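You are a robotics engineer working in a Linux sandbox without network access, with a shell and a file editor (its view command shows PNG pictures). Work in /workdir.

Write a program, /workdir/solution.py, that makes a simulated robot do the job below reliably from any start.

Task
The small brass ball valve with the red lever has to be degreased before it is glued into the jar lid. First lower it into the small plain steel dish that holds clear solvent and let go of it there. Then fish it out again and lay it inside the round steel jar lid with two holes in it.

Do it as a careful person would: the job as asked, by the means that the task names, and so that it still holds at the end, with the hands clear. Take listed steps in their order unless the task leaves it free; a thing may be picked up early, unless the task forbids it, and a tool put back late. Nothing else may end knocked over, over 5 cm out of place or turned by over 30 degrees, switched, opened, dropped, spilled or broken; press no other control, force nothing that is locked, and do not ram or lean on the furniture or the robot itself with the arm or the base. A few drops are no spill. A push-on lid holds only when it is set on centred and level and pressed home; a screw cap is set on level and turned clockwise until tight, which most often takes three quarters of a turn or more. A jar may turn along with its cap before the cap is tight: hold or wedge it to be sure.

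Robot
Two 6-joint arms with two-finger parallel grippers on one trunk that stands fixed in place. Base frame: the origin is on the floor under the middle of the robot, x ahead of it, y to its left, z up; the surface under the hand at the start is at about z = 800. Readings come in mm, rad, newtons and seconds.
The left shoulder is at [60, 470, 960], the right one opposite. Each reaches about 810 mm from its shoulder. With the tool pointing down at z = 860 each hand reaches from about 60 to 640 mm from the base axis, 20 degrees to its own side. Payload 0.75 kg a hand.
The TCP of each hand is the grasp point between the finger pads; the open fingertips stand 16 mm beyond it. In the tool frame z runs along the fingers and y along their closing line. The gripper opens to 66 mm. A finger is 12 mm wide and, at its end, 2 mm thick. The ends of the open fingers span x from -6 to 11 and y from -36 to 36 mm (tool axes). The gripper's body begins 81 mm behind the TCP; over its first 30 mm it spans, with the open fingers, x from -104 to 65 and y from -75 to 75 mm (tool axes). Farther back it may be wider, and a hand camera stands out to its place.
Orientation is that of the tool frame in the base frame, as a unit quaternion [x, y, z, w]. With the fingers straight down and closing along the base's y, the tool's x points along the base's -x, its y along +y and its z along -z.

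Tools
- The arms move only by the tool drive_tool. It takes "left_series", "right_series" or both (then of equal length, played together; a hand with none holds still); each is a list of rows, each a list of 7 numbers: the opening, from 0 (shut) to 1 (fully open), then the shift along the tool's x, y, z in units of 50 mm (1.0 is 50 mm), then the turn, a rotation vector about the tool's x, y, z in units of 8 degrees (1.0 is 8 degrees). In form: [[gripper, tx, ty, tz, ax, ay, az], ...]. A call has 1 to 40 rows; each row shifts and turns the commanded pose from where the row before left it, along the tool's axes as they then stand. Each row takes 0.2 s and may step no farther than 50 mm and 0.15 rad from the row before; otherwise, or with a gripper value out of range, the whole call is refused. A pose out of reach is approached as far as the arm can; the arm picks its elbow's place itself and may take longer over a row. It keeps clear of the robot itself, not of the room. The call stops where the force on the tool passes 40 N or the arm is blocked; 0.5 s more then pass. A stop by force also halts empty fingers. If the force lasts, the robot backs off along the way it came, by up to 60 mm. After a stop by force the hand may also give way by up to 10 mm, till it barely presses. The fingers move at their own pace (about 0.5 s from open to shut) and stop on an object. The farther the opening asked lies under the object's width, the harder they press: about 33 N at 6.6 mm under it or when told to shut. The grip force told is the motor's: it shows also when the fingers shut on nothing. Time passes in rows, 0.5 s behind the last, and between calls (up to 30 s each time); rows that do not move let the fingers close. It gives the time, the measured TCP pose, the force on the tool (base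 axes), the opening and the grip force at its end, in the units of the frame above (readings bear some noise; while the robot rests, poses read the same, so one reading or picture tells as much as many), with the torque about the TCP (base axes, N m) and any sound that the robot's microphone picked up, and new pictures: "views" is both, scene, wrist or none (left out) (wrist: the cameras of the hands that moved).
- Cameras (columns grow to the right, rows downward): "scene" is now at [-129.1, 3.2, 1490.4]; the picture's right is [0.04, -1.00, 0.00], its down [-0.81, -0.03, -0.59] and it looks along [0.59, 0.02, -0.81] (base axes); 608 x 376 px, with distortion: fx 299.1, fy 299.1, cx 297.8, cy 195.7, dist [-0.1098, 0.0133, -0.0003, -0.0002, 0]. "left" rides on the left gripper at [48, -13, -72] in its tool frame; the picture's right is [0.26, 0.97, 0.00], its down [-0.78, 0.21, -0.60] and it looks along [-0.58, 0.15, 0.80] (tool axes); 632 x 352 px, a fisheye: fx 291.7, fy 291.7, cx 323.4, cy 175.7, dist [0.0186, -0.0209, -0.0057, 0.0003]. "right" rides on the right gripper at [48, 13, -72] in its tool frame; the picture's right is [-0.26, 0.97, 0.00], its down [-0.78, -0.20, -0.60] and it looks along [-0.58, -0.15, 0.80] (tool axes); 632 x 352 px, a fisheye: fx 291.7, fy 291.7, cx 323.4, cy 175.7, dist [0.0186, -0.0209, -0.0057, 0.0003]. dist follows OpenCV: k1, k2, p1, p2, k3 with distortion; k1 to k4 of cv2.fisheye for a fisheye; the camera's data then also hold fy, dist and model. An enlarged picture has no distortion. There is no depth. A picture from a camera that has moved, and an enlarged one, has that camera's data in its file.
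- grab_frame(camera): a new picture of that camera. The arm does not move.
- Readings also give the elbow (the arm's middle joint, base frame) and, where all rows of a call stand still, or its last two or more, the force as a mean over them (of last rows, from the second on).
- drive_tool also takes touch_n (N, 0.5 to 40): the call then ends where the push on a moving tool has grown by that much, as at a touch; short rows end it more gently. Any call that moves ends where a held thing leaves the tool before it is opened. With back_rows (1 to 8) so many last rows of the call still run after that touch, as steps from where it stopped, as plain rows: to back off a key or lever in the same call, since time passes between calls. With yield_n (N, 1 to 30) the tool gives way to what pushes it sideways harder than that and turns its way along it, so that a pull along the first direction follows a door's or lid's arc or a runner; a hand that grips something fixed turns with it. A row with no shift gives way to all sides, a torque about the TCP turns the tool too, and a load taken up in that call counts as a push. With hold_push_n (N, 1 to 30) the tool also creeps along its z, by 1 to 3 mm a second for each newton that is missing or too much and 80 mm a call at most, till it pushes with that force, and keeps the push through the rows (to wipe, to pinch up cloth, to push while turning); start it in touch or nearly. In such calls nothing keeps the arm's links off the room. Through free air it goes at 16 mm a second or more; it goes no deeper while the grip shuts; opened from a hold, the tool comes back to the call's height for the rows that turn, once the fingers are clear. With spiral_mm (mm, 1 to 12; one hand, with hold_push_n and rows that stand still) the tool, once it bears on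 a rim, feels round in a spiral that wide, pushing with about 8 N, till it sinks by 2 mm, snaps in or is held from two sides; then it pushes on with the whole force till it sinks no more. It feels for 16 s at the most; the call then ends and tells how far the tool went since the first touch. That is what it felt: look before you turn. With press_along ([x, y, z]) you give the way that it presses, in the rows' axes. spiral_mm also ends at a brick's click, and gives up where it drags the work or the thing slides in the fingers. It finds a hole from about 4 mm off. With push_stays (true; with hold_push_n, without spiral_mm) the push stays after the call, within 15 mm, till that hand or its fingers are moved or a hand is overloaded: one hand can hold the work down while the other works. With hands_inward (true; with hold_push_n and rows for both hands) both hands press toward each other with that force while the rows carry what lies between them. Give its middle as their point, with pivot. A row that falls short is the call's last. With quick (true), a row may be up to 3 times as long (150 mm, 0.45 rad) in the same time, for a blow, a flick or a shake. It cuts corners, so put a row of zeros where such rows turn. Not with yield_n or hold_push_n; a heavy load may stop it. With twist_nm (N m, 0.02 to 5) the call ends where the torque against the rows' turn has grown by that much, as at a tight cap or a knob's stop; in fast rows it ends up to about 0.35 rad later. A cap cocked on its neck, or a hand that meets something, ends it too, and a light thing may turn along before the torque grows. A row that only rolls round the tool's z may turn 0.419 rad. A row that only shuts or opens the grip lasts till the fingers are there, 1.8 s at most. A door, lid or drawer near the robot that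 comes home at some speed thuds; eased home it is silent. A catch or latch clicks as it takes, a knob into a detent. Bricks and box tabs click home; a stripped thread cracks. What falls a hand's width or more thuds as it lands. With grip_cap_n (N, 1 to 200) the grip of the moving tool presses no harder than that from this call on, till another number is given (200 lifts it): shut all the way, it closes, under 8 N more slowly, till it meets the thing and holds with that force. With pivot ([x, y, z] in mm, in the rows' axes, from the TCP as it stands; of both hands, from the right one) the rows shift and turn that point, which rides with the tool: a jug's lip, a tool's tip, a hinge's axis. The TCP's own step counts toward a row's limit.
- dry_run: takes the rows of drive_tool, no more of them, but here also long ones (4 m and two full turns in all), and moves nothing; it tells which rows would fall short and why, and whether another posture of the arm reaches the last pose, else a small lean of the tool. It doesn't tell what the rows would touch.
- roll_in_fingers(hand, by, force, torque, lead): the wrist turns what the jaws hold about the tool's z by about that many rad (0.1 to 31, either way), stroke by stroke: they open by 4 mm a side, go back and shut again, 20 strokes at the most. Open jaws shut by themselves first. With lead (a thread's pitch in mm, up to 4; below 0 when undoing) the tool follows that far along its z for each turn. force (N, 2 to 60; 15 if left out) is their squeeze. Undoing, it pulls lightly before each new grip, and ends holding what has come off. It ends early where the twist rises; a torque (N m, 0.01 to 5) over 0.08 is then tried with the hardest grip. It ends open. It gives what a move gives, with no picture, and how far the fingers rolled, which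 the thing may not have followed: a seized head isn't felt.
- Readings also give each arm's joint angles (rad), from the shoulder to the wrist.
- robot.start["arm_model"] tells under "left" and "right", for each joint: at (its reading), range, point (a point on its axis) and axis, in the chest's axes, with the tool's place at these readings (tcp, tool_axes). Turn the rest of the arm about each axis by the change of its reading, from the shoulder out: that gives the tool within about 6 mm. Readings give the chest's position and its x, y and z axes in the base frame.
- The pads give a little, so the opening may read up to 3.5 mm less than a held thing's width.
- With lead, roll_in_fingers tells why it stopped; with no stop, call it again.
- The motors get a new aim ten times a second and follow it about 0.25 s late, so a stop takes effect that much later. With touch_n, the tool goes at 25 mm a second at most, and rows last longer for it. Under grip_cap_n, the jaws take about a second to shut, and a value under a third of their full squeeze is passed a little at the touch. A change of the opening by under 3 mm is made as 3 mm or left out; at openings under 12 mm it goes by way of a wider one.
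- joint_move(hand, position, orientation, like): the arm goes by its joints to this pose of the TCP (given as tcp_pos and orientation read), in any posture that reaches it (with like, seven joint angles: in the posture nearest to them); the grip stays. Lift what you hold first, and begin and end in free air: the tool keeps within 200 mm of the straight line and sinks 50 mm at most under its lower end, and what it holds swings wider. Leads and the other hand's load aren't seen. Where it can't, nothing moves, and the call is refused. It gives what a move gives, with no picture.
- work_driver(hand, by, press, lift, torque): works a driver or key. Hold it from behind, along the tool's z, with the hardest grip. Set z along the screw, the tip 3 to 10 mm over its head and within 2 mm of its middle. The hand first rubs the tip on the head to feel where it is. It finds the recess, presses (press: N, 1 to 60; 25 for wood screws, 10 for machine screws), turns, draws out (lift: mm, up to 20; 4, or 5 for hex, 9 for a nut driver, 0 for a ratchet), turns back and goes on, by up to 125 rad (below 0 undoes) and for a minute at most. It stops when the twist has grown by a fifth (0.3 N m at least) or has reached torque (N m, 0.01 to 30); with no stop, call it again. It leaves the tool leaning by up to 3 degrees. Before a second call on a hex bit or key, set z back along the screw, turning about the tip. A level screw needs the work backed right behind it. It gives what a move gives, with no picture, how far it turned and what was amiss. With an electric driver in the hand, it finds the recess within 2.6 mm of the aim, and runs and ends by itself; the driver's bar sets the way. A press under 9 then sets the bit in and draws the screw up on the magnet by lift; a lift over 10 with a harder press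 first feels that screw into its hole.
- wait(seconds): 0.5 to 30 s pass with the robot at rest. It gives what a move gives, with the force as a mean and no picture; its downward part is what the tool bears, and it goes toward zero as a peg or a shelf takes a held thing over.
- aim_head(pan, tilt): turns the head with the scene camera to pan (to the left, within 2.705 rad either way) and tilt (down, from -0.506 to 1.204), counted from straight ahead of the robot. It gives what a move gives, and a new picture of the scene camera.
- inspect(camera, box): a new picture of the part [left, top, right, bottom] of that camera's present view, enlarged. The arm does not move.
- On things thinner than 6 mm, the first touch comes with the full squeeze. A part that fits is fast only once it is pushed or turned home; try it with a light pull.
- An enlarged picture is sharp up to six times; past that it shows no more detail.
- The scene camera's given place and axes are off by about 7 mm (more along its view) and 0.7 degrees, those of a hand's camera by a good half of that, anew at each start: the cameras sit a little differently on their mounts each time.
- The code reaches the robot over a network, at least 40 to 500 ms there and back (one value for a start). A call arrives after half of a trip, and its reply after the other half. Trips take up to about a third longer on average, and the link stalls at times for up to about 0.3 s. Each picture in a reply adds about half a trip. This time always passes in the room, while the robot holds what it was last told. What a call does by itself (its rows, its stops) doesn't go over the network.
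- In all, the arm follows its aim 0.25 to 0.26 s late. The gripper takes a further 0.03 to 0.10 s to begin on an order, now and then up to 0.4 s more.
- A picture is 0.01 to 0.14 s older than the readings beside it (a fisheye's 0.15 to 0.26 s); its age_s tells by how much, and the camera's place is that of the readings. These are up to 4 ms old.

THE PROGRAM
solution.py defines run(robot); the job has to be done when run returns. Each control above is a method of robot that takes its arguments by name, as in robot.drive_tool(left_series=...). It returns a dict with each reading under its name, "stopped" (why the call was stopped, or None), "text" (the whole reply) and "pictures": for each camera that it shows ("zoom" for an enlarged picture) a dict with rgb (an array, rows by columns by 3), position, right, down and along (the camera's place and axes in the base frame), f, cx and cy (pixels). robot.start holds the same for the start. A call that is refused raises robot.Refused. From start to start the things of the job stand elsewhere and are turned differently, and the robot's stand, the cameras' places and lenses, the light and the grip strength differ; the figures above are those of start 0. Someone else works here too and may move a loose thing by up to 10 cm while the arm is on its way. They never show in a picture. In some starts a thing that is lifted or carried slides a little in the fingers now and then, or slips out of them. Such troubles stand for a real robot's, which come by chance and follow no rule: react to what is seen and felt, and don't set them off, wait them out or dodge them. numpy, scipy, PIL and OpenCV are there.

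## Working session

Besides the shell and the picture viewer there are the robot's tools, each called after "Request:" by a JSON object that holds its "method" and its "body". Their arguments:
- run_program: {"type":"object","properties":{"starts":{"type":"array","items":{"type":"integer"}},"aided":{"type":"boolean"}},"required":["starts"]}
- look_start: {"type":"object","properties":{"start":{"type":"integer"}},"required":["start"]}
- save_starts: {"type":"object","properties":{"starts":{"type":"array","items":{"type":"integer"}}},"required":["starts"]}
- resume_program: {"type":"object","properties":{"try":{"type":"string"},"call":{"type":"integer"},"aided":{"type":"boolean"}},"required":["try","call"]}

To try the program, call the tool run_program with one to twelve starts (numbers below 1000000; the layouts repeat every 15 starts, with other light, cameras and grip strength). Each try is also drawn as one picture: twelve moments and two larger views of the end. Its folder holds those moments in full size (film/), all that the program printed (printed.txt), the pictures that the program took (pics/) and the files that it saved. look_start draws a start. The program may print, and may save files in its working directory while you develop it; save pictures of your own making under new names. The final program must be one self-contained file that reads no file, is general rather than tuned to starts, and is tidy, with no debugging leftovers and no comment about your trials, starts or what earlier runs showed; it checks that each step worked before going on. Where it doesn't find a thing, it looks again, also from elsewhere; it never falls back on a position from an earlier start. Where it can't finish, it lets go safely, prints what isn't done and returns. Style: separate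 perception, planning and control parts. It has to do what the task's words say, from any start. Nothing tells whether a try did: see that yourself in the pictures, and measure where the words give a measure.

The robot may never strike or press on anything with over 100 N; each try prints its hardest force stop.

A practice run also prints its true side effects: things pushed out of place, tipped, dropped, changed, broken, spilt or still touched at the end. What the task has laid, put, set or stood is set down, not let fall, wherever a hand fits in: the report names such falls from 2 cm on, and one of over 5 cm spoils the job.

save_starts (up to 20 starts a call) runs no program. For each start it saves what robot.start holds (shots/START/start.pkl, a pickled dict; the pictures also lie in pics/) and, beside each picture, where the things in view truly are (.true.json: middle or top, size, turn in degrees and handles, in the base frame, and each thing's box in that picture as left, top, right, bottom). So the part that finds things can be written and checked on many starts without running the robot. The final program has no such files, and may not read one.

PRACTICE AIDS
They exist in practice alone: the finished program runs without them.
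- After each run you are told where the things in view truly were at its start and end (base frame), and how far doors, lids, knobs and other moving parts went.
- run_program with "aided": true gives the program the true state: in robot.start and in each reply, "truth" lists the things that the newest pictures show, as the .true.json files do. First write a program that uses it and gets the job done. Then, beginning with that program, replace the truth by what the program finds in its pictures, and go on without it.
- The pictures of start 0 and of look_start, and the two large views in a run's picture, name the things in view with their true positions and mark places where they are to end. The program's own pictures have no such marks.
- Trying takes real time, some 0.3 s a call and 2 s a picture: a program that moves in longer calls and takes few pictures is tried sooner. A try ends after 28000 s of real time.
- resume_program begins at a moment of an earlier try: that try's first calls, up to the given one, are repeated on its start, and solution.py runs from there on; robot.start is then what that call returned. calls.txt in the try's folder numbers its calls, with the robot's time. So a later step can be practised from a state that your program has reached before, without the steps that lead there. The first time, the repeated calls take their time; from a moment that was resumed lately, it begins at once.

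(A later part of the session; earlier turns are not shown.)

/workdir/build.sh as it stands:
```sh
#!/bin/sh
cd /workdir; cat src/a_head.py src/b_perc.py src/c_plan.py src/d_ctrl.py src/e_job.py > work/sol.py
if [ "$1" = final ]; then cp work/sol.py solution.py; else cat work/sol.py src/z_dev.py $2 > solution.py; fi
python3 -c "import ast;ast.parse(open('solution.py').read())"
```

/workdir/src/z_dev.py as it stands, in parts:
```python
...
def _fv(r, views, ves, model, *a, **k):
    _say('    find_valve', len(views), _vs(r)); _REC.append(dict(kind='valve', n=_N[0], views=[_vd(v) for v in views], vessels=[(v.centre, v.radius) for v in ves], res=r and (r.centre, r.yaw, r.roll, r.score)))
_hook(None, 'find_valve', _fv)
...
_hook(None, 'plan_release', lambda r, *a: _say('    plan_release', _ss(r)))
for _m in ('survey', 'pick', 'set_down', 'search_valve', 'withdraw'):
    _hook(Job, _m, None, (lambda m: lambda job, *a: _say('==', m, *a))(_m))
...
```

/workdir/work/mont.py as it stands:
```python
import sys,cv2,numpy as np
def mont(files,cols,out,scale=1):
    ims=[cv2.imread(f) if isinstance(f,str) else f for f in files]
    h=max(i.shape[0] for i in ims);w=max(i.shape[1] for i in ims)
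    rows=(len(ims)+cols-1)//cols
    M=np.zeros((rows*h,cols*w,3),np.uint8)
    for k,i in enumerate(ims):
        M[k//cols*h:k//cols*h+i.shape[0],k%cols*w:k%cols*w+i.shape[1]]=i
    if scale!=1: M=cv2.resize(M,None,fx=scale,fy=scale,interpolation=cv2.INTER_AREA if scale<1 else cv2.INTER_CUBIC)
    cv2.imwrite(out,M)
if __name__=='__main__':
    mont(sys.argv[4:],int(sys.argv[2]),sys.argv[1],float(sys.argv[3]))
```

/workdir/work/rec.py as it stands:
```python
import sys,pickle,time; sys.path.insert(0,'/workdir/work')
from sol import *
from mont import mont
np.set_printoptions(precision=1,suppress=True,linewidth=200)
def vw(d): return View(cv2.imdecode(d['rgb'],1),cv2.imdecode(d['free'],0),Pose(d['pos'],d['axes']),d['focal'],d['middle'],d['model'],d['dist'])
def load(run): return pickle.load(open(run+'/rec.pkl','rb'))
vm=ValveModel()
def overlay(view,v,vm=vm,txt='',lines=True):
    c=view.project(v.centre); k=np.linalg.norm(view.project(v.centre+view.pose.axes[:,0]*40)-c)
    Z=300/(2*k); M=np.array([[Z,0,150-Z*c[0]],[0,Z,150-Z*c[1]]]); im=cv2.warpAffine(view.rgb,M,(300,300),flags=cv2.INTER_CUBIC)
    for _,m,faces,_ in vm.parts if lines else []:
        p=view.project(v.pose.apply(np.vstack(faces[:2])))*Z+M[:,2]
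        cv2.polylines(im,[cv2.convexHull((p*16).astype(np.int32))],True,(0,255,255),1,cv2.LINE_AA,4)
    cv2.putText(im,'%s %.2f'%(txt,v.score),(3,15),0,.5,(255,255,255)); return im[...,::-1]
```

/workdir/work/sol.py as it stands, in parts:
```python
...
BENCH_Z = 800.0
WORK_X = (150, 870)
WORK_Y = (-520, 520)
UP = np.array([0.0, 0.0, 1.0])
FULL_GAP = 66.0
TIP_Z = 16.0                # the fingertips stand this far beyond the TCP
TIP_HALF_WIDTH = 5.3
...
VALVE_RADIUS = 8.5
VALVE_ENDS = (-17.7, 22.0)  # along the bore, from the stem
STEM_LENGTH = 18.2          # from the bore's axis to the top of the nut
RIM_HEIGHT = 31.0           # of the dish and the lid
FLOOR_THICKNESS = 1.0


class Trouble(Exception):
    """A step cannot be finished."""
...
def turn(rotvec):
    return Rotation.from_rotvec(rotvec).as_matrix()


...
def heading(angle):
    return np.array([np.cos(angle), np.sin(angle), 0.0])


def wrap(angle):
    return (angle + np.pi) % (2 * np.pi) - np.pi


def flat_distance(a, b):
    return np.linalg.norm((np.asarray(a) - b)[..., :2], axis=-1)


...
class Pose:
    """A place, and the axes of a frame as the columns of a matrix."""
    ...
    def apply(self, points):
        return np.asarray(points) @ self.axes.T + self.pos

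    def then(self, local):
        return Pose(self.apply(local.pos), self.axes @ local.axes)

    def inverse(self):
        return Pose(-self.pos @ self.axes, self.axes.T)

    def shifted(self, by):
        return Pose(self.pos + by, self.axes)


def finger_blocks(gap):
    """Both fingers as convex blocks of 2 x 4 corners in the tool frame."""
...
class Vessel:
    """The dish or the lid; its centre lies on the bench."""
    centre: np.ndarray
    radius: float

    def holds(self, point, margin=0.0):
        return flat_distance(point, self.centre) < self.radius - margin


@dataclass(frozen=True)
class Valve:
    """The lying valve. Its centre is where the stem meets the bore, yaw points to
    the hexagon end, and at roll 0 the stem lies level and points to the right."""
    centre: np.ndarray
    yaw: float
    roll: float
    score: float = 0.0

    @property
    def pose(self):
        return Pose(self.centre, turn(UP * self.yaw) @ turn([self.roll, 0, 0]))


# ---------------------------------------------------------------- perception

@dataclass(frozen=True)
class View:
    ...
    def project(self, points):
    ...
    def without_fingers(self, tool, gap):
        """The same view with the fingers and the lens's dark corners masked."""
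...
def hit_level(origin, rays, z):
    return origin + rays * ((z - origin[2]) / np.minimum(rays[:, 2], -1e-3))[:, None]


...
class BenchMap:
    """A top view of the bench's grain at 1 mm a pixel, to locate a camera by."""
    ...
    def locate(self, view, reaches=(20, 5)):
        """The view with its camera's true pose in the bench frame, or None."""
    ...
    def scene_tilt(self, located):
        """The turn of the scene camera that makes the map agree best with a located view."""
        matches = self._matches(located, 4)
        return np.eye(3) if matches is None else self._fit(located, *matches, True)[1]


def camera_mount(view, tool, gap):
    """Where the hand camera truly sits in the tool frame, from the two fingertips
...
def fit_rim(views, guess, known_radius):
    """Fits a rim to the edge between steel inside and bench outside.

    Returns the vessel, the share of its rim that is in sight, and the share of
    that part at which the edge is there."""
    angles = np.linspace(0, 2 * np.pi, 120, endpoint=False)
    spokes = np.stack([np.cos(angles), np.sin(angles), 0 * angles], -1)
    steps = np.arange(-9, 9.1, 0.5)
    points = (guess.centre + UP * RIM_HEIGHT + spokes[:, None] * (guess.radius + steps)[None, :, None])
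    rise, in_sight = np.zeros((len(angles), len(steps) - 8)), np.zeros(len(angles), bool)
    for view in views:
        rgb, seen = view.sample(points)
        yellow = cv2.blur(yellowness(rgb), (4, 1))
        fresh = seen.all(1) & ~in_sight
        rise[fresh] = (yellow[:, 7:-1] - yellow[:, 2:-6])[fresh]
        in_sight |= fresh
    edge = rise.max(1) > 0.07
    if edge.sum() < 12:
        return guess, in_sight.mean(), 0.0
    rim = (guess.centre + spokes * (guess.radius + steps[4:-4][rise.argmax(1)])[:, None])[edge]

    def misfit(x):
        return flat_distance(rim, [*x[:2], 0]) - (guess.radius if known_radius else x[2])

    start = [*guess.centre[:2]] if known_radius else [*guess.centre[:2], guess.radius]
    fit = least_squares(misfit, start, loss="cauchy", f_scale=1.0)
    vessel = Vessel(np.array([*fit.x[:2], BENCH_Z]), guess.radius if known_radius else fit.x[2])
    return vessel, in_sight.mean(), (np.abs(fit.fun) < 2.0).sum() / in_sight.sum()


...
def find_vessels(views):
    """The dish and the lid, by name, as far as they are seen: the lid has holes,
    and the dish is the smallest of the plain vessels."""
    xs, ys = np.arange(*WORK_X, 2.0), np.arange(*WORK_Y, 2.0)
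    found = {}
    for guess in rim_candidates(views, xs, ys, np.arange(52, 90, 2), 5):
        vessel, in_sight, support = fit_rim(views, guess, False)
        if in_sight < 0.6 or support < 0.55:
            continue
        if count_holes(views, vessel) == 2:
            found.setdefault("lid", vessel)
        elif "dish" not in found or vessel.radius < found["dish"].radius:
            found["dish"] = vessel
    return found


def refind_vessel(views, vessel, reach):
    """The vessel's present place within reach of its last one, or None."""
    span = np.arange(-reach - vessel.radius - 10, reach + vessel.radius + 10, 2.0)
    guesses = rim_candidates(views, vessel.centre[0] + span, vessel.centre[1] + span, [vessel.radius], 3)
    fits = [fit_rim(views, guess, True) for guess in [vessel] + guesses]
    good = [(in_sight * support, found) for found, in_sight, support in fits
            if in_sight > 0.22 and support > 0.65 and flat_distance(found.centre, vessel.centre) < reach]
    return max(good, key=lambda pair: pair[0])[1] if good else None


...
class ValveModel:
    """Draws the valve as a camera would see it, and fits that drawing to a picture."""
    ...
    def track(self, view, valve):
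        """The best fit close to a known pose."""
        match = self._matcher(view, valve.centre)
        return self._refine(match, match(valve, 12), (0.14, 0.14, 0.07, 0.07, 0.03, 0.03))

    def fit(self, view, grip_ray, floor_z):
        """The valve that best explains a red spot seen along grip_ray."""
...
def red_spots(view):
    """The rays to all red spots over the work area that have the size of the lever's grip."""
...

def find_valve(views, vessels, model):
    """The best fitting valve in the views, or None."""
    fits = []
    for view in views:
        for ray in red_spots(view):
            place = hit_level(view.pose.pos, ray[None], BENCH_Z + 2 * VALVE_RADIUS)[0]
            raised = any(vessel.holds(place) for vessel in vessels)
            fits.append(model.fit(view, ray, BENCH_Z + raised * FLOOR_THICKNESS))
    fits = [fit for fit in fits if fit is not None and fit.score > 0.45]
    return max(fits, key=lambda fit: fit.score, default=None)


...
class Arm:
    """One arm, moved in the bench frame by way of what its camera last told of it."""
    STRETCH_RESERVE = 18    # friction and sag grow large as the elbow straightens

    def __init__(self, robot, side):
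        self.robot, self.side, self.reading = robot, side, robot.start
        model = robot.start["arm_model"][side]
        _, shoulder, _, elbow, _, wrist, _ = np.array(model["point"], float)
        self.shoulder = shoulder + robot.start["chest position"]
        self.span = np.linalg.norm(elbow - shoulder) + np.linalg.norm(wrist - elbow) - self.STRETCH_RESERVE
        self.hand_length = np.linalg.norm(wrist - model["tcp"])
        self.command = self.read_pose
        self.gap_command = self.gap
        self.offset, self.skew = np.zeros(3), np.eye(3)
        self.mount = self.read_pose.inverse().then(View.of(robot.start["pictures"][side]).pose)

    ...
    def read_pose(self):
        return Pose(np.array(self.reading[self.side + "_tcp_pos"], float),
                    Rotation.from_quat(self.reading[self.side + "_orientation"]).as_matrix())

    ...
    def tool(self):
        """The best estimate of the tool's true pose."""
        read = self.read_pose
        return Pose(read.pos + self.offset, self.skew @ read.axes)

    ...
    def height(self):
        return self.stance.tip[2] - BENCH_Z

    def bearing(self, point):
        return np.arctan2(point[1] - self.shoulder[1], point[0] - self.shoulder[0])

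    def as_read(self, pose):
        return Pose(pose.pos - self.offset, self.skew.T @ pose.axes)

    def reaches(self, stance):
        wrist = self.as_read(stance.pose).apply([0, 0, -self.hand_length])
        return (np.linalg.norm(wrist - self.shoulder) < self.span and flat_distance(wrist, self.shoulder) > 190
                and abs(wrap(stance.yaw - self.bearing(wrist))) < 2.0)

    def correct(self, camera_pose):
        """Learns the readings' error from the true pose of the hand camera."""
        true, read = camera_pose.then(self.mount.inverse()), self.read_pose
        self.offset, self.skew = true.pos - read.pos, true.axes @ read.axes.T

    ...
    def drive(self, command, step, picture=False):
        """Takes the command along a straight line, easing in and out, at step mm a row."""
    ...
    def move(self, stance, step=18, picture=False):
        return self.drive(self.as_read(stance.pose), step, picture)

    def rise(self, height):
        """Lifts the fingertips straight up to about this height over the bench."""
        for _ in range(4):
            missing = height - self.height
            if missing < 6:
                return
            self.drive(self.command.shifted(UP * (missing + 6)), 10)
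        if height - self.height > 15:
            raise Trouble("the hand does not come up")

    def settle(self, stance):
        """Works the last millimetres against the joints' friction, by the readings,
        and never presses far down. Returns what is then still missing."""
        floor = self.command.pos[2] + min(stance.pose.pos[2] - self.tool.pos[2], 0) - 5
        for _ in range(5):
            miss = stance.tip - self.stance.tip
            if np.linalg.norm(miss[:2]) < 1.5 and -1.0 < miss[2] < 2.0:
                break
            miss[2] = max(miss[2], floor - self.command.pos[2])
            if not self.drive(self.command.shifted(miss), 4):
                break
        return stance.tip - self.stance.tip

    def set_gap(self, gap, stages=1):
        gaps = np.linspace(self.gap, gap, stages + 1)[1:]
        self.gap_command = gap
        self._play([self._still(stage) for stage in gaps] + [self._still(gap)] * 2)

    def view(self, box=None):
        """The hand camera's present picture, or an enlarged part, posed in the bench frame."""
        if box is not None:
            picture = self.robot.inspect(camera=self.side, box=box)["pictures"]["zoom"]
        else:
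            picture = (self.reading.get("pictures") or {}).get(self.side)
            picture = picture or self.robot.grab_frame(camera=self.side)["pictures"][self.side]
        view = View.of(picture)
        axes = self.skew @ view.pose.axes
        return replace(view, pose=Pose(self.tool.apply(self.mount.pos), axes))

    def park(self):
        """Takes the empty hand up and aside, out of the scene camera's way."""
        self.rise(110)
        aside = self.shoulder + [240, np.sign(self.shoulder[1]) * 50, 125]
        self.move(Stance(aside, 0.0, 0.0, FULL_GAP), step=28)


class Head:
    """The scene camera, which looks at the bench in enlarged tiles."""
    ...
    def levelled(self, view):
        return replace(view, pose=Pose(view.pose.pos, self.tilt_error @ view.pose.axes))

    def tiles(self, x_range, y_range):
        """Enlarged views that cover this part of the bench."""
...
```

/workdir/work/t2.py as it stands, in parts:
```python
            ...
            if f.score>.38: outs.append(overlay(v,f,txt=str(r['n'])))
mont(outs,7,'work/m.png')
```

View /workdir/runs/009_start2/film.png

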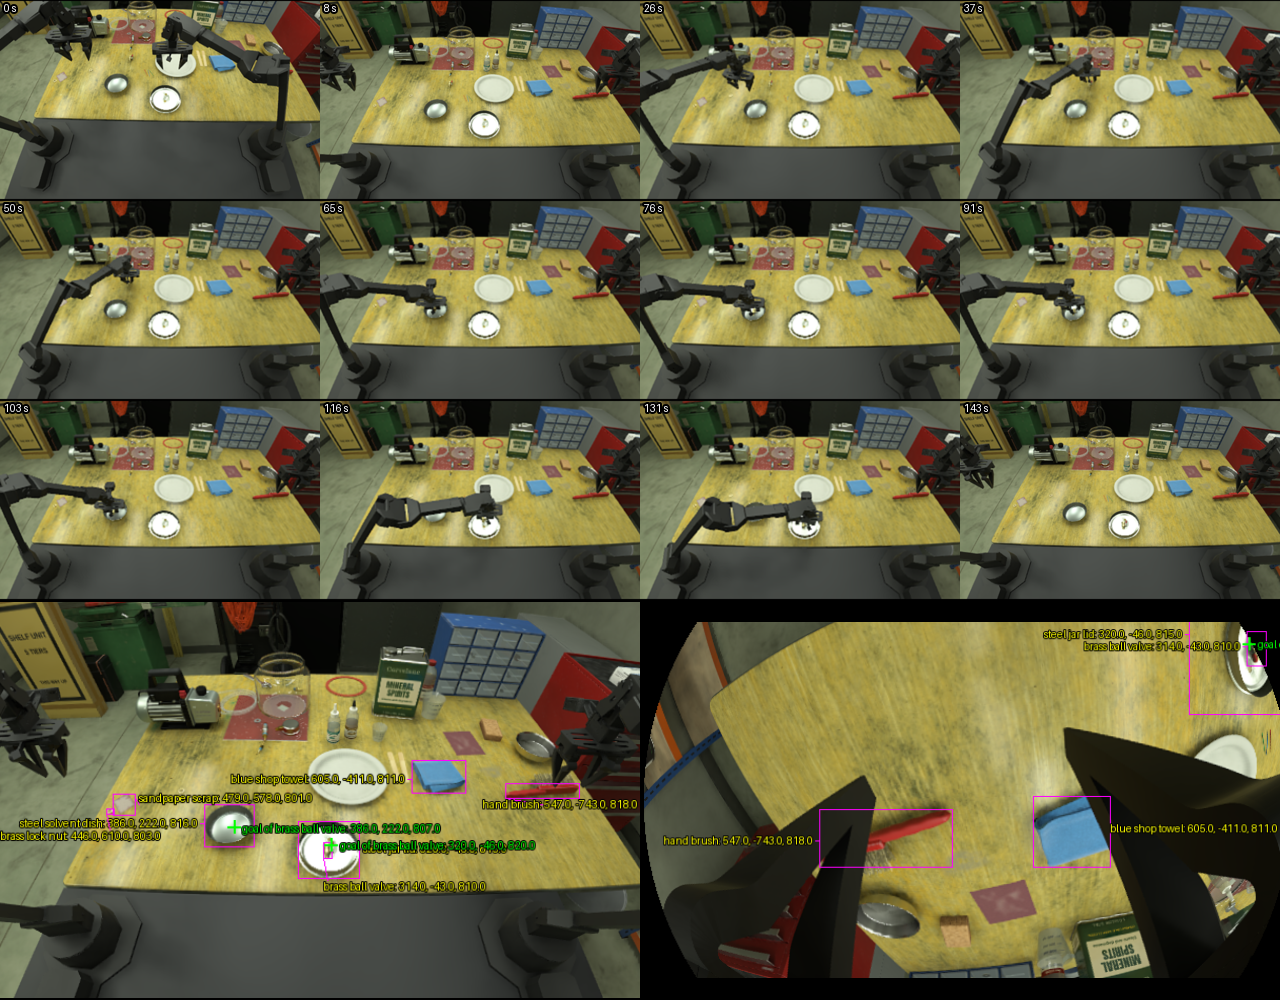

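```bash
cd /workdir; cat > work/looks.py <<'E'
from rec import *
run=sys.argv[1]; lo,hi=int(sys.argv[2]),int(sys.argv[3]); outs=[]
for r in load(run):
    if r['kind']=='look' and lo<=r['n']<=hi:
        im=vw(r['views'][0]).rgb[...,::-1].copy(); cv2.putText(im,str(r['n']),(3,18),0,.6,(255,255,255),2); outs.append(im)
mont(outs,3,'work/m.png')
E
python3 work/looks.py runs/009_start2 30 70; grep -h "valve middle" runs/00[1-8]*/*.txt | head -3
```

```text
(no output)
```

View /workdir/work/m.png

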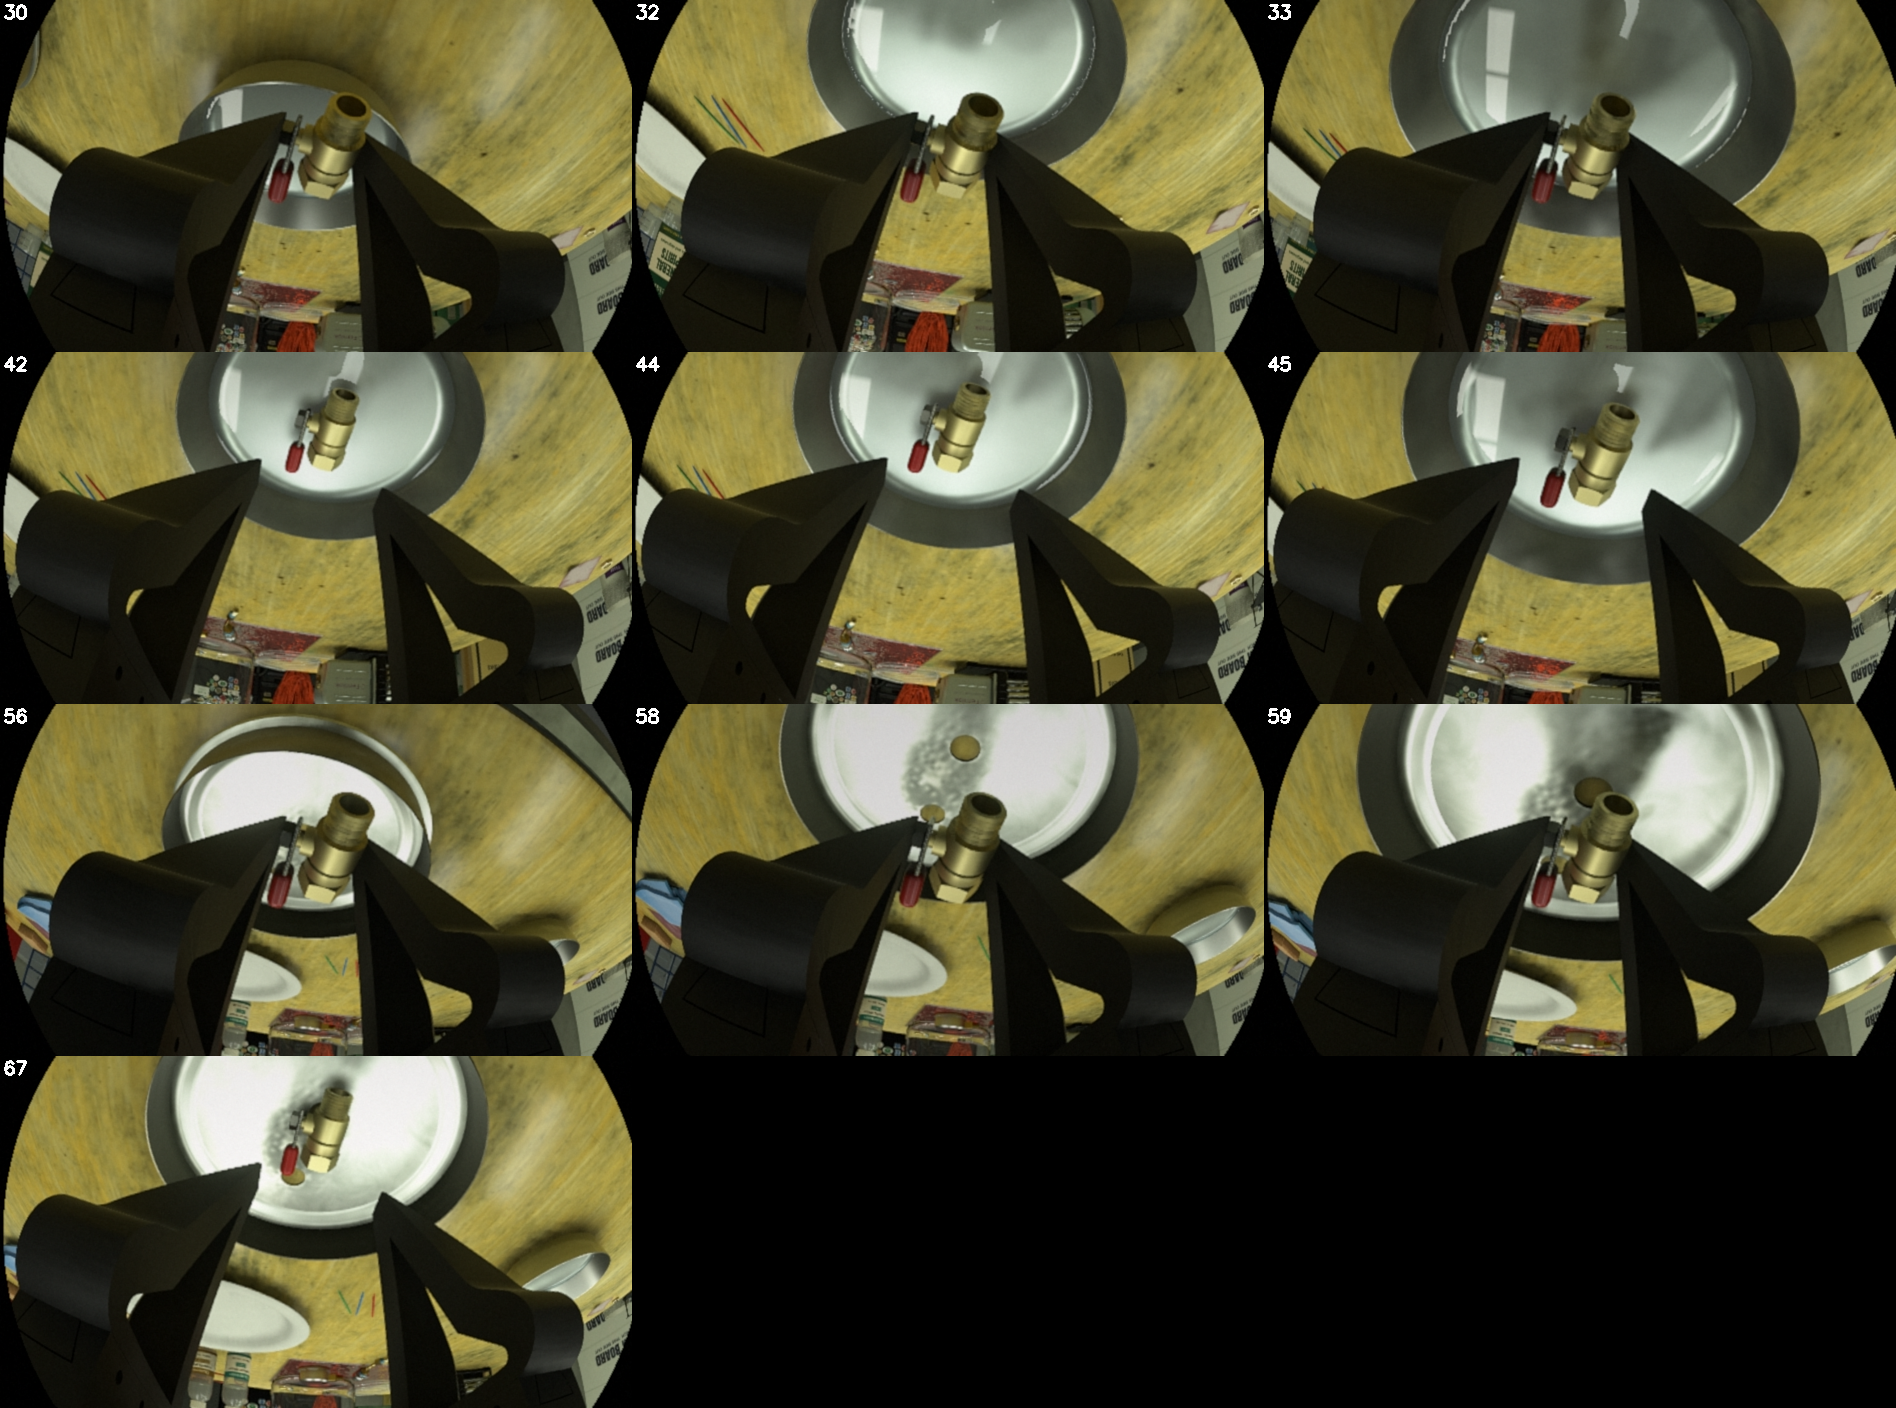

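```bash
cd /workdir; ls shots | head -30 | tr '\n' ' '; python3 - <<'E'
import pickle,glob,numpy as np
s=pickle.load(open(sorted(glob.glob('shots/*/start.pkl'))[0],'rb'))
m=s['arm_model']['left']
for k,v in m.items(): print(k,np.round(np.array(v),3).tolist())
print([k for k in s])
E
grep -n "stopped in" runs/009_start2/dev.txt | head -1 | cut -c100-700
```

```text
0 1 10 11 12 13 14 2 3 4 5 6 7 8 9 at [0.661, -0.061, 0.0, 1.486, -0.0, 1.727, 0.659]
range [[-3.054, 3.054], [-1.815, 1.222], [0.0, 0.0], [0.035, 3.107], [-3.054, 3.054], [-1.833, 2.199], [-3.054, 3.054]]
point [[60.0, 470.0, -48.0], [60.0, 470.0, 0.0], [60.0, 470.0, 0.0], [92.6, 444.7, 303.1], [248.8, 323.2, 332.1], [326.9, 262.5, 346.6], [326.1, 263.2, 241.8]]
axis [[0.0, 0.0, -1.0], [0.614, 0.79, 0.0], [0.0, 0.0, 0.0], [0.614, 0.79, 0.0], [-0.781, 0.607, -0.145], [0.614, 0.79, 0.0], [0.008, -0.006, 1.0]]
] grip 23.0 stopped in row 3 (left hand): the force on the tool passed its limit at 40 N (the readings are from after the stop); the commanded pose is now the measured oneTraceback (most recent call last):
    return bound(*args, **kwds)
numpy._core._exceptions._UFuncOutputCastingError: Cannot cast ufunc 'multiply' output from dtype('float64') to dtype('bool') with casting rule 'same_kind'

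During handling of the above exception, another exception occurred:

Traceback (most recent call last):
  File "<stdin>", line 4, in <module>
numpy._core._exceptions._UFuncOutputCastingError: Cannot cast ufunc 'multiply' output from dtype('float64') to dtype('bool') with casting rule 'same_kind'
```

```bash
cd /workdir; python3 - <<'E'
import re
def sub(path, pairs):
    s=open(path).read()
    for a,b in pairs:
        assert s.count(a)==1,(path,a,s.count(a))
        s=s.replace(a,b)
    open(path,'w').write(s)
sub('src/a_head.py',[
("FLOOR_THICKNESS = 1.0\n","FLOORS = {\"dish\": 3.0, \"lid\": 1.5}      # their floors' heights over the bench\n"),
("""    radius: float

    def holds(self, point, margin=0.0):
        return flat_distance(point, self.centre) < self.radius - margin
""","""    radius: float
    floor: float = BENCH_Z

    def holds(self, point, margin=0.0):
        return flat_distance(point, self.centre) < self.radius - margin


def floor_under(point, vessels):
    return max([BENCH_Z] + [vessel.floor for vessel in vessels if vessel.holds(point)])
"""),
])
sub('src/b_perc.py',[
("    vessel = Vessel(np.array([*fit.x[:2], BENCH_Z]), guess.radius if known_radius else fit.x[2])\n",
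 "    vessel = replace(guess, centre=np.array([*fit.x[:2], BENCH_Z]),\n                     radius=guess.radius if known_radius else fit.x[2])\n"),
("""            found["dish"] = vessel
    return found
""","""            found["dish"] = vessel
    return {name: replace(vessel, floor=BENCH_Z + FLOORS[name]) for name, vessel in found.items()}
"""),
("""    fits = [fit_rim(views, guess, True) for guess in [vessel] + guesses]
    good = [(in_sight * support, found) for found, in_sight, support in fits
            if in_sight > 0.22 and support > 0.65 and flat_distance(found.centre, vessel.centre) < reach]
    return max(good, key=lambda pair: pair[0])[1] if good else None
""","""    good = []
    for guess in [vessel] + guesses:
        found, in_sight, support = fit_rim(views, replace(vessel, centre=guess.centre), True)
        moved = flat_distance(found.centre, vessel.centre)
        if moved < reach and support > 0.65 and in_sight > (0.22 if moved < 8 else 0.35):
            good.append((in_sight * support, found))
    return max(good, key=lambda pair: pair[0])[1] if good else None
"""),
])
s=open('src/b_perc.py').read()
s=s[:s.index('def find_valve(')]+'''def find_valve(views, vessels, model, last=None):
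    """The best fitting valve in the views, or None. Less is asked of one that lies as it last did."""
    fits = []
    for view in views:
        for ray in red_spots(view):
            place = hit_level(view.pose.pos, ray[None], BENCH_Z + 2 * VALVE_RADIUS)[0]
            fits.append(model.fit(view, ray, floor_under(place, vessels)))
        if last is not None:
            fits.append(model.track(view, last))
    best = max(fits, key=lambda fit: fit.score, default=None)
    if best is None:
        return None
    unmoved = last and flat_distance(best.centre, last.centre) < 4 and abs(wrap(best.yaw - last.yaw)) < 0.2
    return best if best.score > (0.38 if unmoved else 0.47) else None


'''
open('src/b_perc.py','w').write(s)
E
cat > src/c_plan.py <<'E'
# ------------------------------------------------------------------ planning

TIP_CLEARANCE = 2.2         # of the fingertips over the floor while they grip
WALL_CLEARANCE = 7.0


@dataclass(frozen=True)
class Stance:
    """A pose of the hand, given by the point between its fingertips, the heading
    towards which the fingers lean, and that lean; with the gap of the open fingers."""
    tip: np.ndarray
    yaw: float
    lean: float
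    gap: float

    @property
    def pose(self):
        axes = turn(UP * self.yaw) @ turn([0, -self.lean, 0]) @ np.diag([-1.0, 1.0, -1.0])
        return Pose(self.tip - TIP_Z * axes[:, 2], axes)

    @property
    def height(self):
        return self.tip[2] - BENCH_Z

    def at_height(self, height):
        """The stance moved along its fingers till their tips are that high over the bench."""
        along = self.pose.axes[:, 2]
        return replace(self, tip=self.tip + along * (height - self.height) / along[2])

    def in_line_with(self, other):
        """Whether the other stance is reached by a move along the fingers, or nearly."""
        return (flat_distance(self.at_height(other.height).tip, other.tip) < 13
                and abs(wrap(self.yaw - other.yaw)) < 0.3 and abs(self.lean - other.lean) < 0.2)


@dataclass(frozen=True)
class Grasp:
    """A stance to grip in, the width to expect, and the gripped valve in the tool frame."""
    stance: Stance
    width: float
    held: Pose


def hand_outline(gap):
    """Points along the fingers' edges, the camera and the rail, in the tool frame."""
    edges = [np.linspace(near, far, 9).reshape(-1, 3) for near, far in finger_blocks(gap)]
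    camera = [(x, y, z) for x, z in ((42, -80), (48, -76), (54, -72), (60, -78), (65, -84))
              for y in range(-26, 27, 13)]
    rail = [(x, y, -73) for x in (-25, 16) for y in range(-76, 77, 8)]
    return np.vstack(edges + [camera, rail])


def crowding(points, vessels):
    """By how much the points come nearer to a vessel's wall than they should."""
    over = np.maximum(points[:, 2] - BENCH_Z - RIM_HEIGHT, 0)
    gaps = [np.hypot(flat_distance(points, v.centre) - v.radius, over).min() for v in vessels]
    return max(WALL_CLEARANCE - min(gaps, default=np.inf), 0.0)


def cheapest(options, extra_cost):
    """The best of the (cost, option) pairs, once a costly-to-reckon extra is added."""
    best, least = None, np.inf
    for cost, option in sorted(options, key=lambda pair: pair[0]):
        if cost >= least:
            break
        total = cost + extra_cost(option)
        if total < least:
            best, least = option, total
    return best


def plan_grasp(valve, vessels, strain):
    """Grips across body and stem, which puts no turning load on the lever; failing
    that, end to end. The hand leans as far as it must to reach."""
    along = heading(valve.yaw)
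    right = np.cross(along, UP)
    nut = STEM_LENGTH * np.cos(valve.roll)
    sides = [-VALVE_RADIUS, VALVE_RADIUS, nut + 4 * np.sign(nut) * abs(np.sin(valve.roll))]
    across = (valve.centre + along + right * (min(sides) + max(sides)) / 2, np.ptp(sides))
    endwise = (valve.centre + along * np.mean(VALVE_ENDS) - right * np.sign(nut), np.ptp(VALVE_ENDS))
    floor = floor_under(valve.centre, vessels)
    options = []
    for quarter, skew, lean, slack in itertools.product(
            range(4), np.radians([0, 4, -4, 8, -8, 12, -12, 20, -20, 30, -30]),
            np.radians(np.arange(5, 54, 2.0)), (20, 11)):
        middle, width = endwise if quarter % 2 else across
        square = valve.yaw + quarter * np.pi / 2
        rise = TIP_CLEARANCE + TIP_HALF_WIDTH * np.sin(lean)
        tip = middle + heading(square + skew) * (VALVE_RADIUS - rise) * np.tan(lean)
        stance = Stance(np.array([tip[0], tip[1], floor + rise]), wrap(square + skew), lean, width + slack)
        over_lever = quarter % 2 and heading(square) @ right * nut < 0
        cost = ((skew / 0.2) ** 2 + max(lean - 0.5, 0) / 0.12 + abs(lean - 0.26) + (20 - slack) / 5
                + 5 * (quarter % 2) + 6 * over_lever)
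        options.append((cost, (stance, width, middle, skew)))

    def hindrance(option):
        stance = option[0]
        return strain(stance) + 2 * crowding(stance.pose.apply(hand_outline(stance.gap)), vessels)

    best = cheapest(options, hindrance)
    if best is None:
        raise Trouble("the valve lies out of reach")
    stance, width, middle, skew = best
    squared = replace(valve, centre=middle + turn(UP * skew) @ (valve.centre - middle), yaw=valve.yaw + skew)
    return Grasp(stance, width, stance.pose.inverse().then(squared.pose))


def plan_release(grasp, valve_corners, target, vessels, strain):
    """The stance in which the held valve rests on the target's floor, near its middle."""
    body = grasp.held.apply(valve_corners)
    gap = grasp.width + 16
    outline = np.vstack([hand_outline(gap), body])
    options = [(abs(swing) + abs(ease) / 0.08 + abs(ahead) / 12, (swing, ease, ahead))
               for swing, ease, ahead in itertools.product(
                   np.radians(np.arange(-120, 121, 10)), np.radians(np.arange(-30, 25, 2.0)), (0, 10, -12, -24))
               if grasp.stance.lean + ease >= 0]

    def stance_of(option):
        swing, ease, ahead = option
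        stance = Stance(np.zeros(3), wrap(grasp.stance.yaw + swing), grasp.stance.lean + ease, gap)
        points = stance.pose.apply(body)
        tip = target.centre + heading(stance.yaw) * ahead - (points.min(0) + points.max(0)) / 2
        lowest = stance.pose.apply(outline)[:, 2].min()
        return replace(stance, tip=np.array([tip[0], tip[1], target.floor - lowest]))

    def hindrance(option):
        stance = stance_of(option)
        return strain(stance) + 3 * crowding(stance.pose.apply(outline), vessels)

    best = cheapest(options, hindrance)
    if best is None:
        raise Trouble("the place for the valve is out of reach")
    return stance_of(best)


E
python3 - <<'E'
s=open('/workdir/src/d_ctrl.py').read()
def sub(a,b):
    global s
    assert s.count(a)==1,a
    s=s.replace(a,b)
sub("    STRETCH_RESERVE = 18    # friction and sag grow large as the elbow straightens\n","")
sub(" - self.STRETCH_RESERVE","")
sub("""        return self.stance.tip[2] - BENCH_Z
""","""        return self.stance.height
""")
a=s.index("    def reaches(self"); b=s.index("    def correct(")
s=s[:a]+'''    def wrist(self, pose):
        return pose.apply([0, 0, -self.hand_length])

    def strain(self, stance):
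        """A cost that grows as the elbow straightens, like friction and sag; infinite out of reach."""
        wrist = self.wrist(self.as_read(stance.pose))
        reserve = self.span - np.linalg.norm(wrist - self.shoulder)
        if reserve < 8 or flat_distance(wrist, self.shoulder) < 190 or abs(wrap(stance.yaw - self.bearing(wrist))) > 2:
            return np.inf
        return max(34 - reserve, 0) / 5

'''+s[b:]
a=s.index("    def rise(self"); b=s.index("    def set_gap(")
s=s[:a]+'''    def rise(self, height):
        """Draws the hand back along its fingers till their tips are that high over the bench.

        The shoulder sticks longest, so it is set going alone first; else the
        fingertips would drag over the floor."""
        start = self.height
        for _ in range(6):
            if self.height > min(start + 4, height - 3):
                break
            swing = turn(0.025 * np.cross(heading(self.bearing(self.wrist(self.command))), UP))
            self.drive(Pose(self.shoulder - swing @ self.shoulder, swing).then(self.command), 6)
        for _ in range(5):
            if self.height > height - 3:
                return
            along = self.command.axes[:, 2]
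            self.drive(self.command.shifted(along * (height - self.height) / along[2]), 10)
        raise Trouble("the hand does not come up")

    def lower(self, stance):
        """Ends a descent at a stance, or where the hand comes to rest on something
        before it. Returns by how much it stays too high."""
        lag = self.command.pos - self.read_pose.pos
        free = self.drive(self.as_read(stance.at_height(stance.height + 1).pose).shifted(lag), 4)
        for _ in range(4):
            before = self.height
            step = min(before - stance.height, 3.5)
            if not free or step < 1.2:
                break
            free = self.drive(self.command.shifted(-UP * step), 4) and before - self.height > 0.3 * step
        return self.height - stance.height

'''+s[b:]
sub('''        """Takes the empty hand up and aside, out of the scene camera's way."""
        self.rise(110)
        aside = self.shoulder + [240, np.sign(self.shoulder[1]) * 50, 125]
        self.move(Stance(aside, 0.0, 0.0, FULL_GAP), step=28)
''','''        """Takes the hand up and aside, out of the scene camera's way."""
        aside = self.shoulder + [240, np.sign(self.shoulder[1]) * 50, 125]
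        for _ in range(3):
            if flat_distance(self.stance.tip, aside) < 30:
                return
            self.rise(90)
            self.move(Stance(aside, 0.0, 0.0, FULL_GAP), step=28)
''')
open('/workdir/src/d_ctrl.py','w').write(s)
E
cat > src/e_job.py <<'E'
# ------------------------------------------------------------------- the job

class Job:
    # Heights of the fingertips over the bench.
    CARRY = 76              # asked for between places; the hand may sag to HOVER
    HOVER = 48              # clear of the rims
    NEAR = 21               # for a second look on the way down
    MOVED_AT_MOST = 125     # how far a vessel is looked for round its last place
    SOAK_SECONDS = 5
    DRIP_SECONDS = 2

    def __init__(self, robot):
        self.robot = robot
        self.arms = [Arm(robot, side) for side in ("left", "right")]
        self.arm = self.arms[0]
        self.head = Head(robot)
        self.model = ValveModel()
        self.bench = None
        self.vessels = {}
        self.valve = None
        self.grasp = None

    # looking

    def survey(self):
        """Finds the things, picks the arm, and calibrates both cameras against each other."""
        for arm in self.arms:
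            arm.park()
        for pan, tilt in ((0.0, 0.87), (0.2, 0.8), (-0.2, 0.95)):
            self.head.aim(pan, tilt)
            views = self.head.tiles(WORK_X, WORK_Y)
            self.vessels = find_vessels(views)
            if len(self.vessels) == 2:
                break
        else:
            raise Trouble("the dish and the lid were not both found")
        self.valve = find_valve(views, self.vessels.values(), self.model)
        places = [thing.centre for thing in (*self.vessels.values(), self.valve) if thing]
        self.arm = min(self.arms, key=lambda arm: flat_distance(places, arm.shoulder).max())
        self.bench = BenchMap(views)
        self.calibrate(places[-1])

    def note_things(self, views):
        """Updates the vessels and the valve from the scene camera's views."""
        for name in self.vessels:
            self.spot_vessel(name, views, self.MOVED_AT_MOST)
        self.valve = find_valve(views, self.vessels.values(), self.model)

    def level_map(self, view):
        """Corrects the scene camera's tilt, and the map with it, by a hand camera's view."""
        located = self.bench.locate(view.without_fingers(self.arm.tool, self.arm.gap), (42, 10, 4))
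        if located is None:
            return False
        self.head.tilt_error = self.bench.scene_tilt(located)
        self.bench = BenchMap([self.head.levelled(tile) for tile in self.bench.views])
        self.note_things(self.bench.views)
        return True

    def calibrate(self, towards):
        """Holds the hand over bare bench till the map is level and two measures of its camera agree."""
        arm, mounts, level = self.arm, [], False
        yaw = arm.bearing(towards)
        for distance, swing, height in ((440, 0, 130), (480, 0.1, 100), (420, -0.25, 110),
                                        (470, 0.3, 120), (380, 0.15, 100), (500, -0.15, 100)):
            tip = arm.shoulder * [1, 1, 0] + distance * heading(yaw + swing) + UP * (BENCH_Z + height)
            arm.move(Stance(tip, yaw / 2, 0.1, FULL_GAP), step=25, picture=True)
            view = arm.view()
            level = level or self.level_map(view)
            tips = view.project(arm.tool.apply([[0, y * arm.gap / 2, TIP_Z] for y in (-1, 1)]))
            zoom = arm.view([int(v) for v in (*(tips.min(0) - 42), *(tips.max(0) + 42))])
            mount = camera_mount(zoom, arm.tool, arm.gap)
            if mount is None:
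                continue
            if level and any(np.linalg.norm(mount.pos - other) < 1.0 for other in mounts):
                arm.mount = Pose(mount.pos, arm.mount.axes)
                self.look()
                return
            mounts.append(mount.pos)
        raise Trouble("the hand camera could not be calibrated")

    def look(self):
        """The hand camera's view; corrects the arm's pose by it where enough bench shows."""
        view = self.arm.view().without_fingers(self.arm.tool, self.arm.gap)
        located = self.bench.locate(view) or self.bench.locate(view, (42, 10, 4))
        if located is None:
            return view
        self.arm.correct(located.pose)
        return located

    def spot_vessel(self, name, views, reach):
        """Updates a vessel from the views; False if it does not show within reach of its last place."""
        found = refind_vessel(views, self.vessels[name], reach)
        if found is not None:
            self.vessels[name] = found
        return found is not None

    def spot_valve(self, view):
        """Updates the valve, and any vessel close to it, from a hand camera's view."""
        for name, vessel in self.vessels.items():
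            if vessel.holds(self.arm.stance.tip, -40):
                self.spot_vessel(name, [view], self.MOVED_AT_MOST)
        self.valve = find_valve([view], self.vessels.values(), self.model, self.valve)
        return self.valve is not None

    def lookouts(self, place):
        """Takes the hand to several points of view on a place, and yields its camera's views."""
        arm = self.arm
        for swing in (0.0, 0.9, -0.9):
            yaw = arm.bearing(place) + swing
            stances = [Stance((place - back * heading(yaw)) * [1, 1, 0] + UP * (BENCH_Z + 110), yaw, 0.2, arm.gap)
                       for back in (20, 80, 140, 200)]
            stance = next((stance for stance in stances if arm.strain(stance) == 0), None)
            if stance is not None and self.go(stance):
                yield self.look()

    def search_valve(self):
        """Looks for the valve with the scene camera and the arm aside, then with the hand's camera."""
        places = [self.arm.stance.tip]
        self.arm.park()
        self.note_things(self.head.tiles(WORK_X, WORK_Y))
        if self.valve is not None:
            return
        places += [vessel.centre for vessel in self.vessels.values()]
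        places += [np.array([x, y, BENCH_Z]) for x in (620, 420) for y in (250, 50, -150)]
        if not any(self.spot_valve(view) for place in places for view in self.lookouts(place)):
            raise Trouble("the valve was not found")

    def search_vessel(self, name):
        """Looks for a vessel with the scene camera, then from elsewhere, then with the arm aside."""
        last = self.vessels[name]
        span = np.array([-1, 1]) * (last.radius + self.MOVED_AT_MOST)

        def sights():
            yield self.head.tiles(last.centre[0] + span, last.centre[1] + span)
            for view in self.lookouts(last.centre):
                yield [view]
            self.arm.park()
            yield self.head.tiles(WORK_X, WORK_Y)

        if not any(self.spot_vessel(name, views, self.MOVED_AT_MOST) for views in sights()):
            raise Trouble(f"the {name} was not found again")

    # handling

    def holding(self):
        return self.grasp is not None and self.arm.gap > 9

    def lies_in(self, name):
        return self.valve is not None and self.vessels[name].holds(self.valve.centre, VALVE_RADIUS / 2)

    def go(self, stance):
        """Goes to a stance, over the rims unless it lies straight ahead; False if stopped."""
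        arm = self.arm
        if not arm.stance.in_line_with(stance):
            arm.rise(self.HOVER)
            if not arm.move(stance.at_height(max(self.CARRY, stance.height))):
                return False
        return arm.move(stance, step=8, picture=True)

    def reach_for_valve(self):
        """Brings the open fingers down round the valve, looking on the way.
        Returns the grasp, or None if things are not as planned."""
        arm = self.arm
        grasp = plan_grasp(self.valve, self.vessels.values(), arm.strain)
        for height in (self.HOVER, self.NEAR):
            aim = grasp.stance.at_height(height)
            arm.gap_command = aim.gap
            if not (self.go(aim) and self.spot_valve(self.look())):
                return None
            grasp = plan_grasp(self.valve, self.vessels.values(), arm.strain)
            if not aim.in_line_with(grasp.stance):
                return None
        if arm.lower(grasp.stance) > 3.0:
            self.valve = None
            return None
        planned = self.valve
        if not self.spot_valve(self.look()):
            return None
        miss = (grasp.stance.tip + self.valve.centre - planned.centre - arm.stance.tip) @ arm.tool.axes
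        return grasp if abs(miss[0]) < 3.5 and abs(miss[1]) < 7 else None

    def pick(self):
        arm = self.arm
        for _ in range(8):
            if self.valve is None:
                self.search_valve()
            grasp = self.reach_for_valve()
            if grasp is not None:
                arm.set_gap(0, stages=5)
                if -6.5 < arm.gap - grasp.width < 3.5:
                    self.grasp, self.valve = grasp, None
                    arm.rise(self.HOVER)
                    return
                arm.set_gap(grasp.stance.gap, stages=3)
            arm.rise(self.HOVER)
        raise Trouble("the valve could not be gripped")

    def reach_into(self, name):
        """Brings the held valve down to a vessel's floor, looking on the way.
        Returns the stance there, or None if things are not as planned."""
        arm = self.arm
        place = plan_release(self.grasp, self.model.corners, self.vessels[name], self.vessels.values(), arm.strain)
        for height in (self.HOVER + 4, self.NEAR):
            aim = place.at_height(height)
            if not (self.go(aim) and self.holding()):
                return None
            if not self.spot_vessel(name, [self.look()], self.MOVED_AT_MOST):
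                arm.rise(self.HOVER)
                self.search_vessel(name)
                return None
            place = plan_release(self.grasp, self.model.corners, self.vessels[name], self.vessels.values(), arm.strain)
            if not aim.in_line_with(place):
                return None
        return place if arm.lower(place) < 12 and self.holding() else None

    def set_down(self, name):
        """Lowers the held valve into a vessel and lets go; False if it was lost on the way."""
        arm = self.arm
        for _ in range(6):
            if not self.holding():
                print("The valve has slipped out of the fingers; picking it up again.")
                self.grasp = None
                arm.set_gap(0.7 * FULL_GAP, stages=3)
                return False
            place = self.reach_into(name)
            if place is not None:
                self.valve = Valve.of(arm.tool.then(self.grasp.held), self.vessels[name].floor)
                self.grasp = None
                arm.set_gap(place.gap, stages=3)
                return True
        raise Trouble(f"the valve could not be lowered into the {name}")

    def transfer(self, name):
        """Takes the valve from where it lies to a vessel, till it is seen to lie in there."""
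        arm = self.arm
        for _ in range(6):
            self.pick()
            if self.vessels["dish"].holds(arm.stance.tip):
                arm.wait(self.DRIP_SECONDS)
            laid = self.set_down(name)
            arm.rise(self.HOVER)
            if not self.spot_valve(self.look()):
                self.search_valve()
            if laid and self.lies_in(name):
                return
        raise Trouble(f"the valve did not stay in the {name}")

    def degrease(self):
        self.transfer("dish")
        self.arm.wait(self.SOAK_SECONDS)

    def lay_in_lid(self):
        """Ends once the valve is seen in the lid after the hand has been away."""
        for _ in range(3):
            self.transfer("lid")
            self.search_valve()
            if self.lies_in("lid"):
                return
        raise Trouble("the valve did not stay in the lid")

    def withdraw(self):
        """Sets down what is still held, and takes the hand away."""
        arm = self.arm
        if self.holding():
            below = arm.stance.at_height(self.grasp.stance.height)
            arm.move(below.at_height(self.NEAR), step=8)
            arm.lower(below)
            arm.set_gap(self.grasp.stance.gap, stages=3)
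            self.grasp = None
        arm.park()


def run(robot):
    job = Job(robot)
    steps = [("find the valve, the dish and the lid", job.survey),
             ("lower the valve into the solvent", job.degrease),
             ("lay it in the lid", job.lay_in_lid)]
    try:
        while steps:
            steps[0][1]()
            steps.pop(0)
        print("Done: the valve has been in the solvent and lies in the lid.")
    except (Trouble, robot.Refused) as reason:
        print(f"Not done: {'; '.join(name for name, _ in steps)} ({reason}).")
    try:
        job.withdraw()
    except (Trouble, robot.Refused) as reason:
        print(f"Not done: take the hand away ({reason}).")
E
python3 - <<'E'
def sub(path, pairs):
    s=open(path).read()
    for a,b in pairs:
        assert s.count(a)==1,(path,a,s.count(a))
        s=s.replace(a,b)
    open(path,'w').write(s)
sub('/workdir/src/a_head.py',[("""    score: float = 0.0

    @property
""","""    score: float = 0.0

    @staticmethod
    def of(pose, floor):
        \"\"\"The valve as it would lie if let go in this pose just over a floor.\"\"\"
        return Valve(np.array([*pose.pos[:2], floor + VALVE_RADIUS]),
                     np.arctan2(pose.axes[1, 0], pose.axes[0, 0]), np.arctan2(pose.axes[2, 1], pose.axes[2, 2]))

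    @property
""")])
sub('/workdir/src/d_ctrl.py',[("    def view(self, box=None):","""    def wait(self, seconds):
        self.reading = self.robot.wait(seconds=seconds)

    def view(self, box=None):""")])
sub('/workdir/src/z_dev.py',[("('survey', 'pick', 'set_down', 'search_valve', 'withdraw')","('survey', 'pick', 'set_down', 'search_valve', 'search_vessel', 'withdraw')"),
("vessels=[(v.centre, v.radius) for v in ves]","vessels=[(v.centre, v.radius, v.floor) for v in ves], last=a and a[0] and (a[0].centre, a[0].yaw, a[0].roll)")])
E
./build.sh; python3 -m pyflakes work/sol.py 2>/dev/null; python3 -c "import sys; sys.path.insert(0,'work'); import sol"
```

```text
(no output)
```

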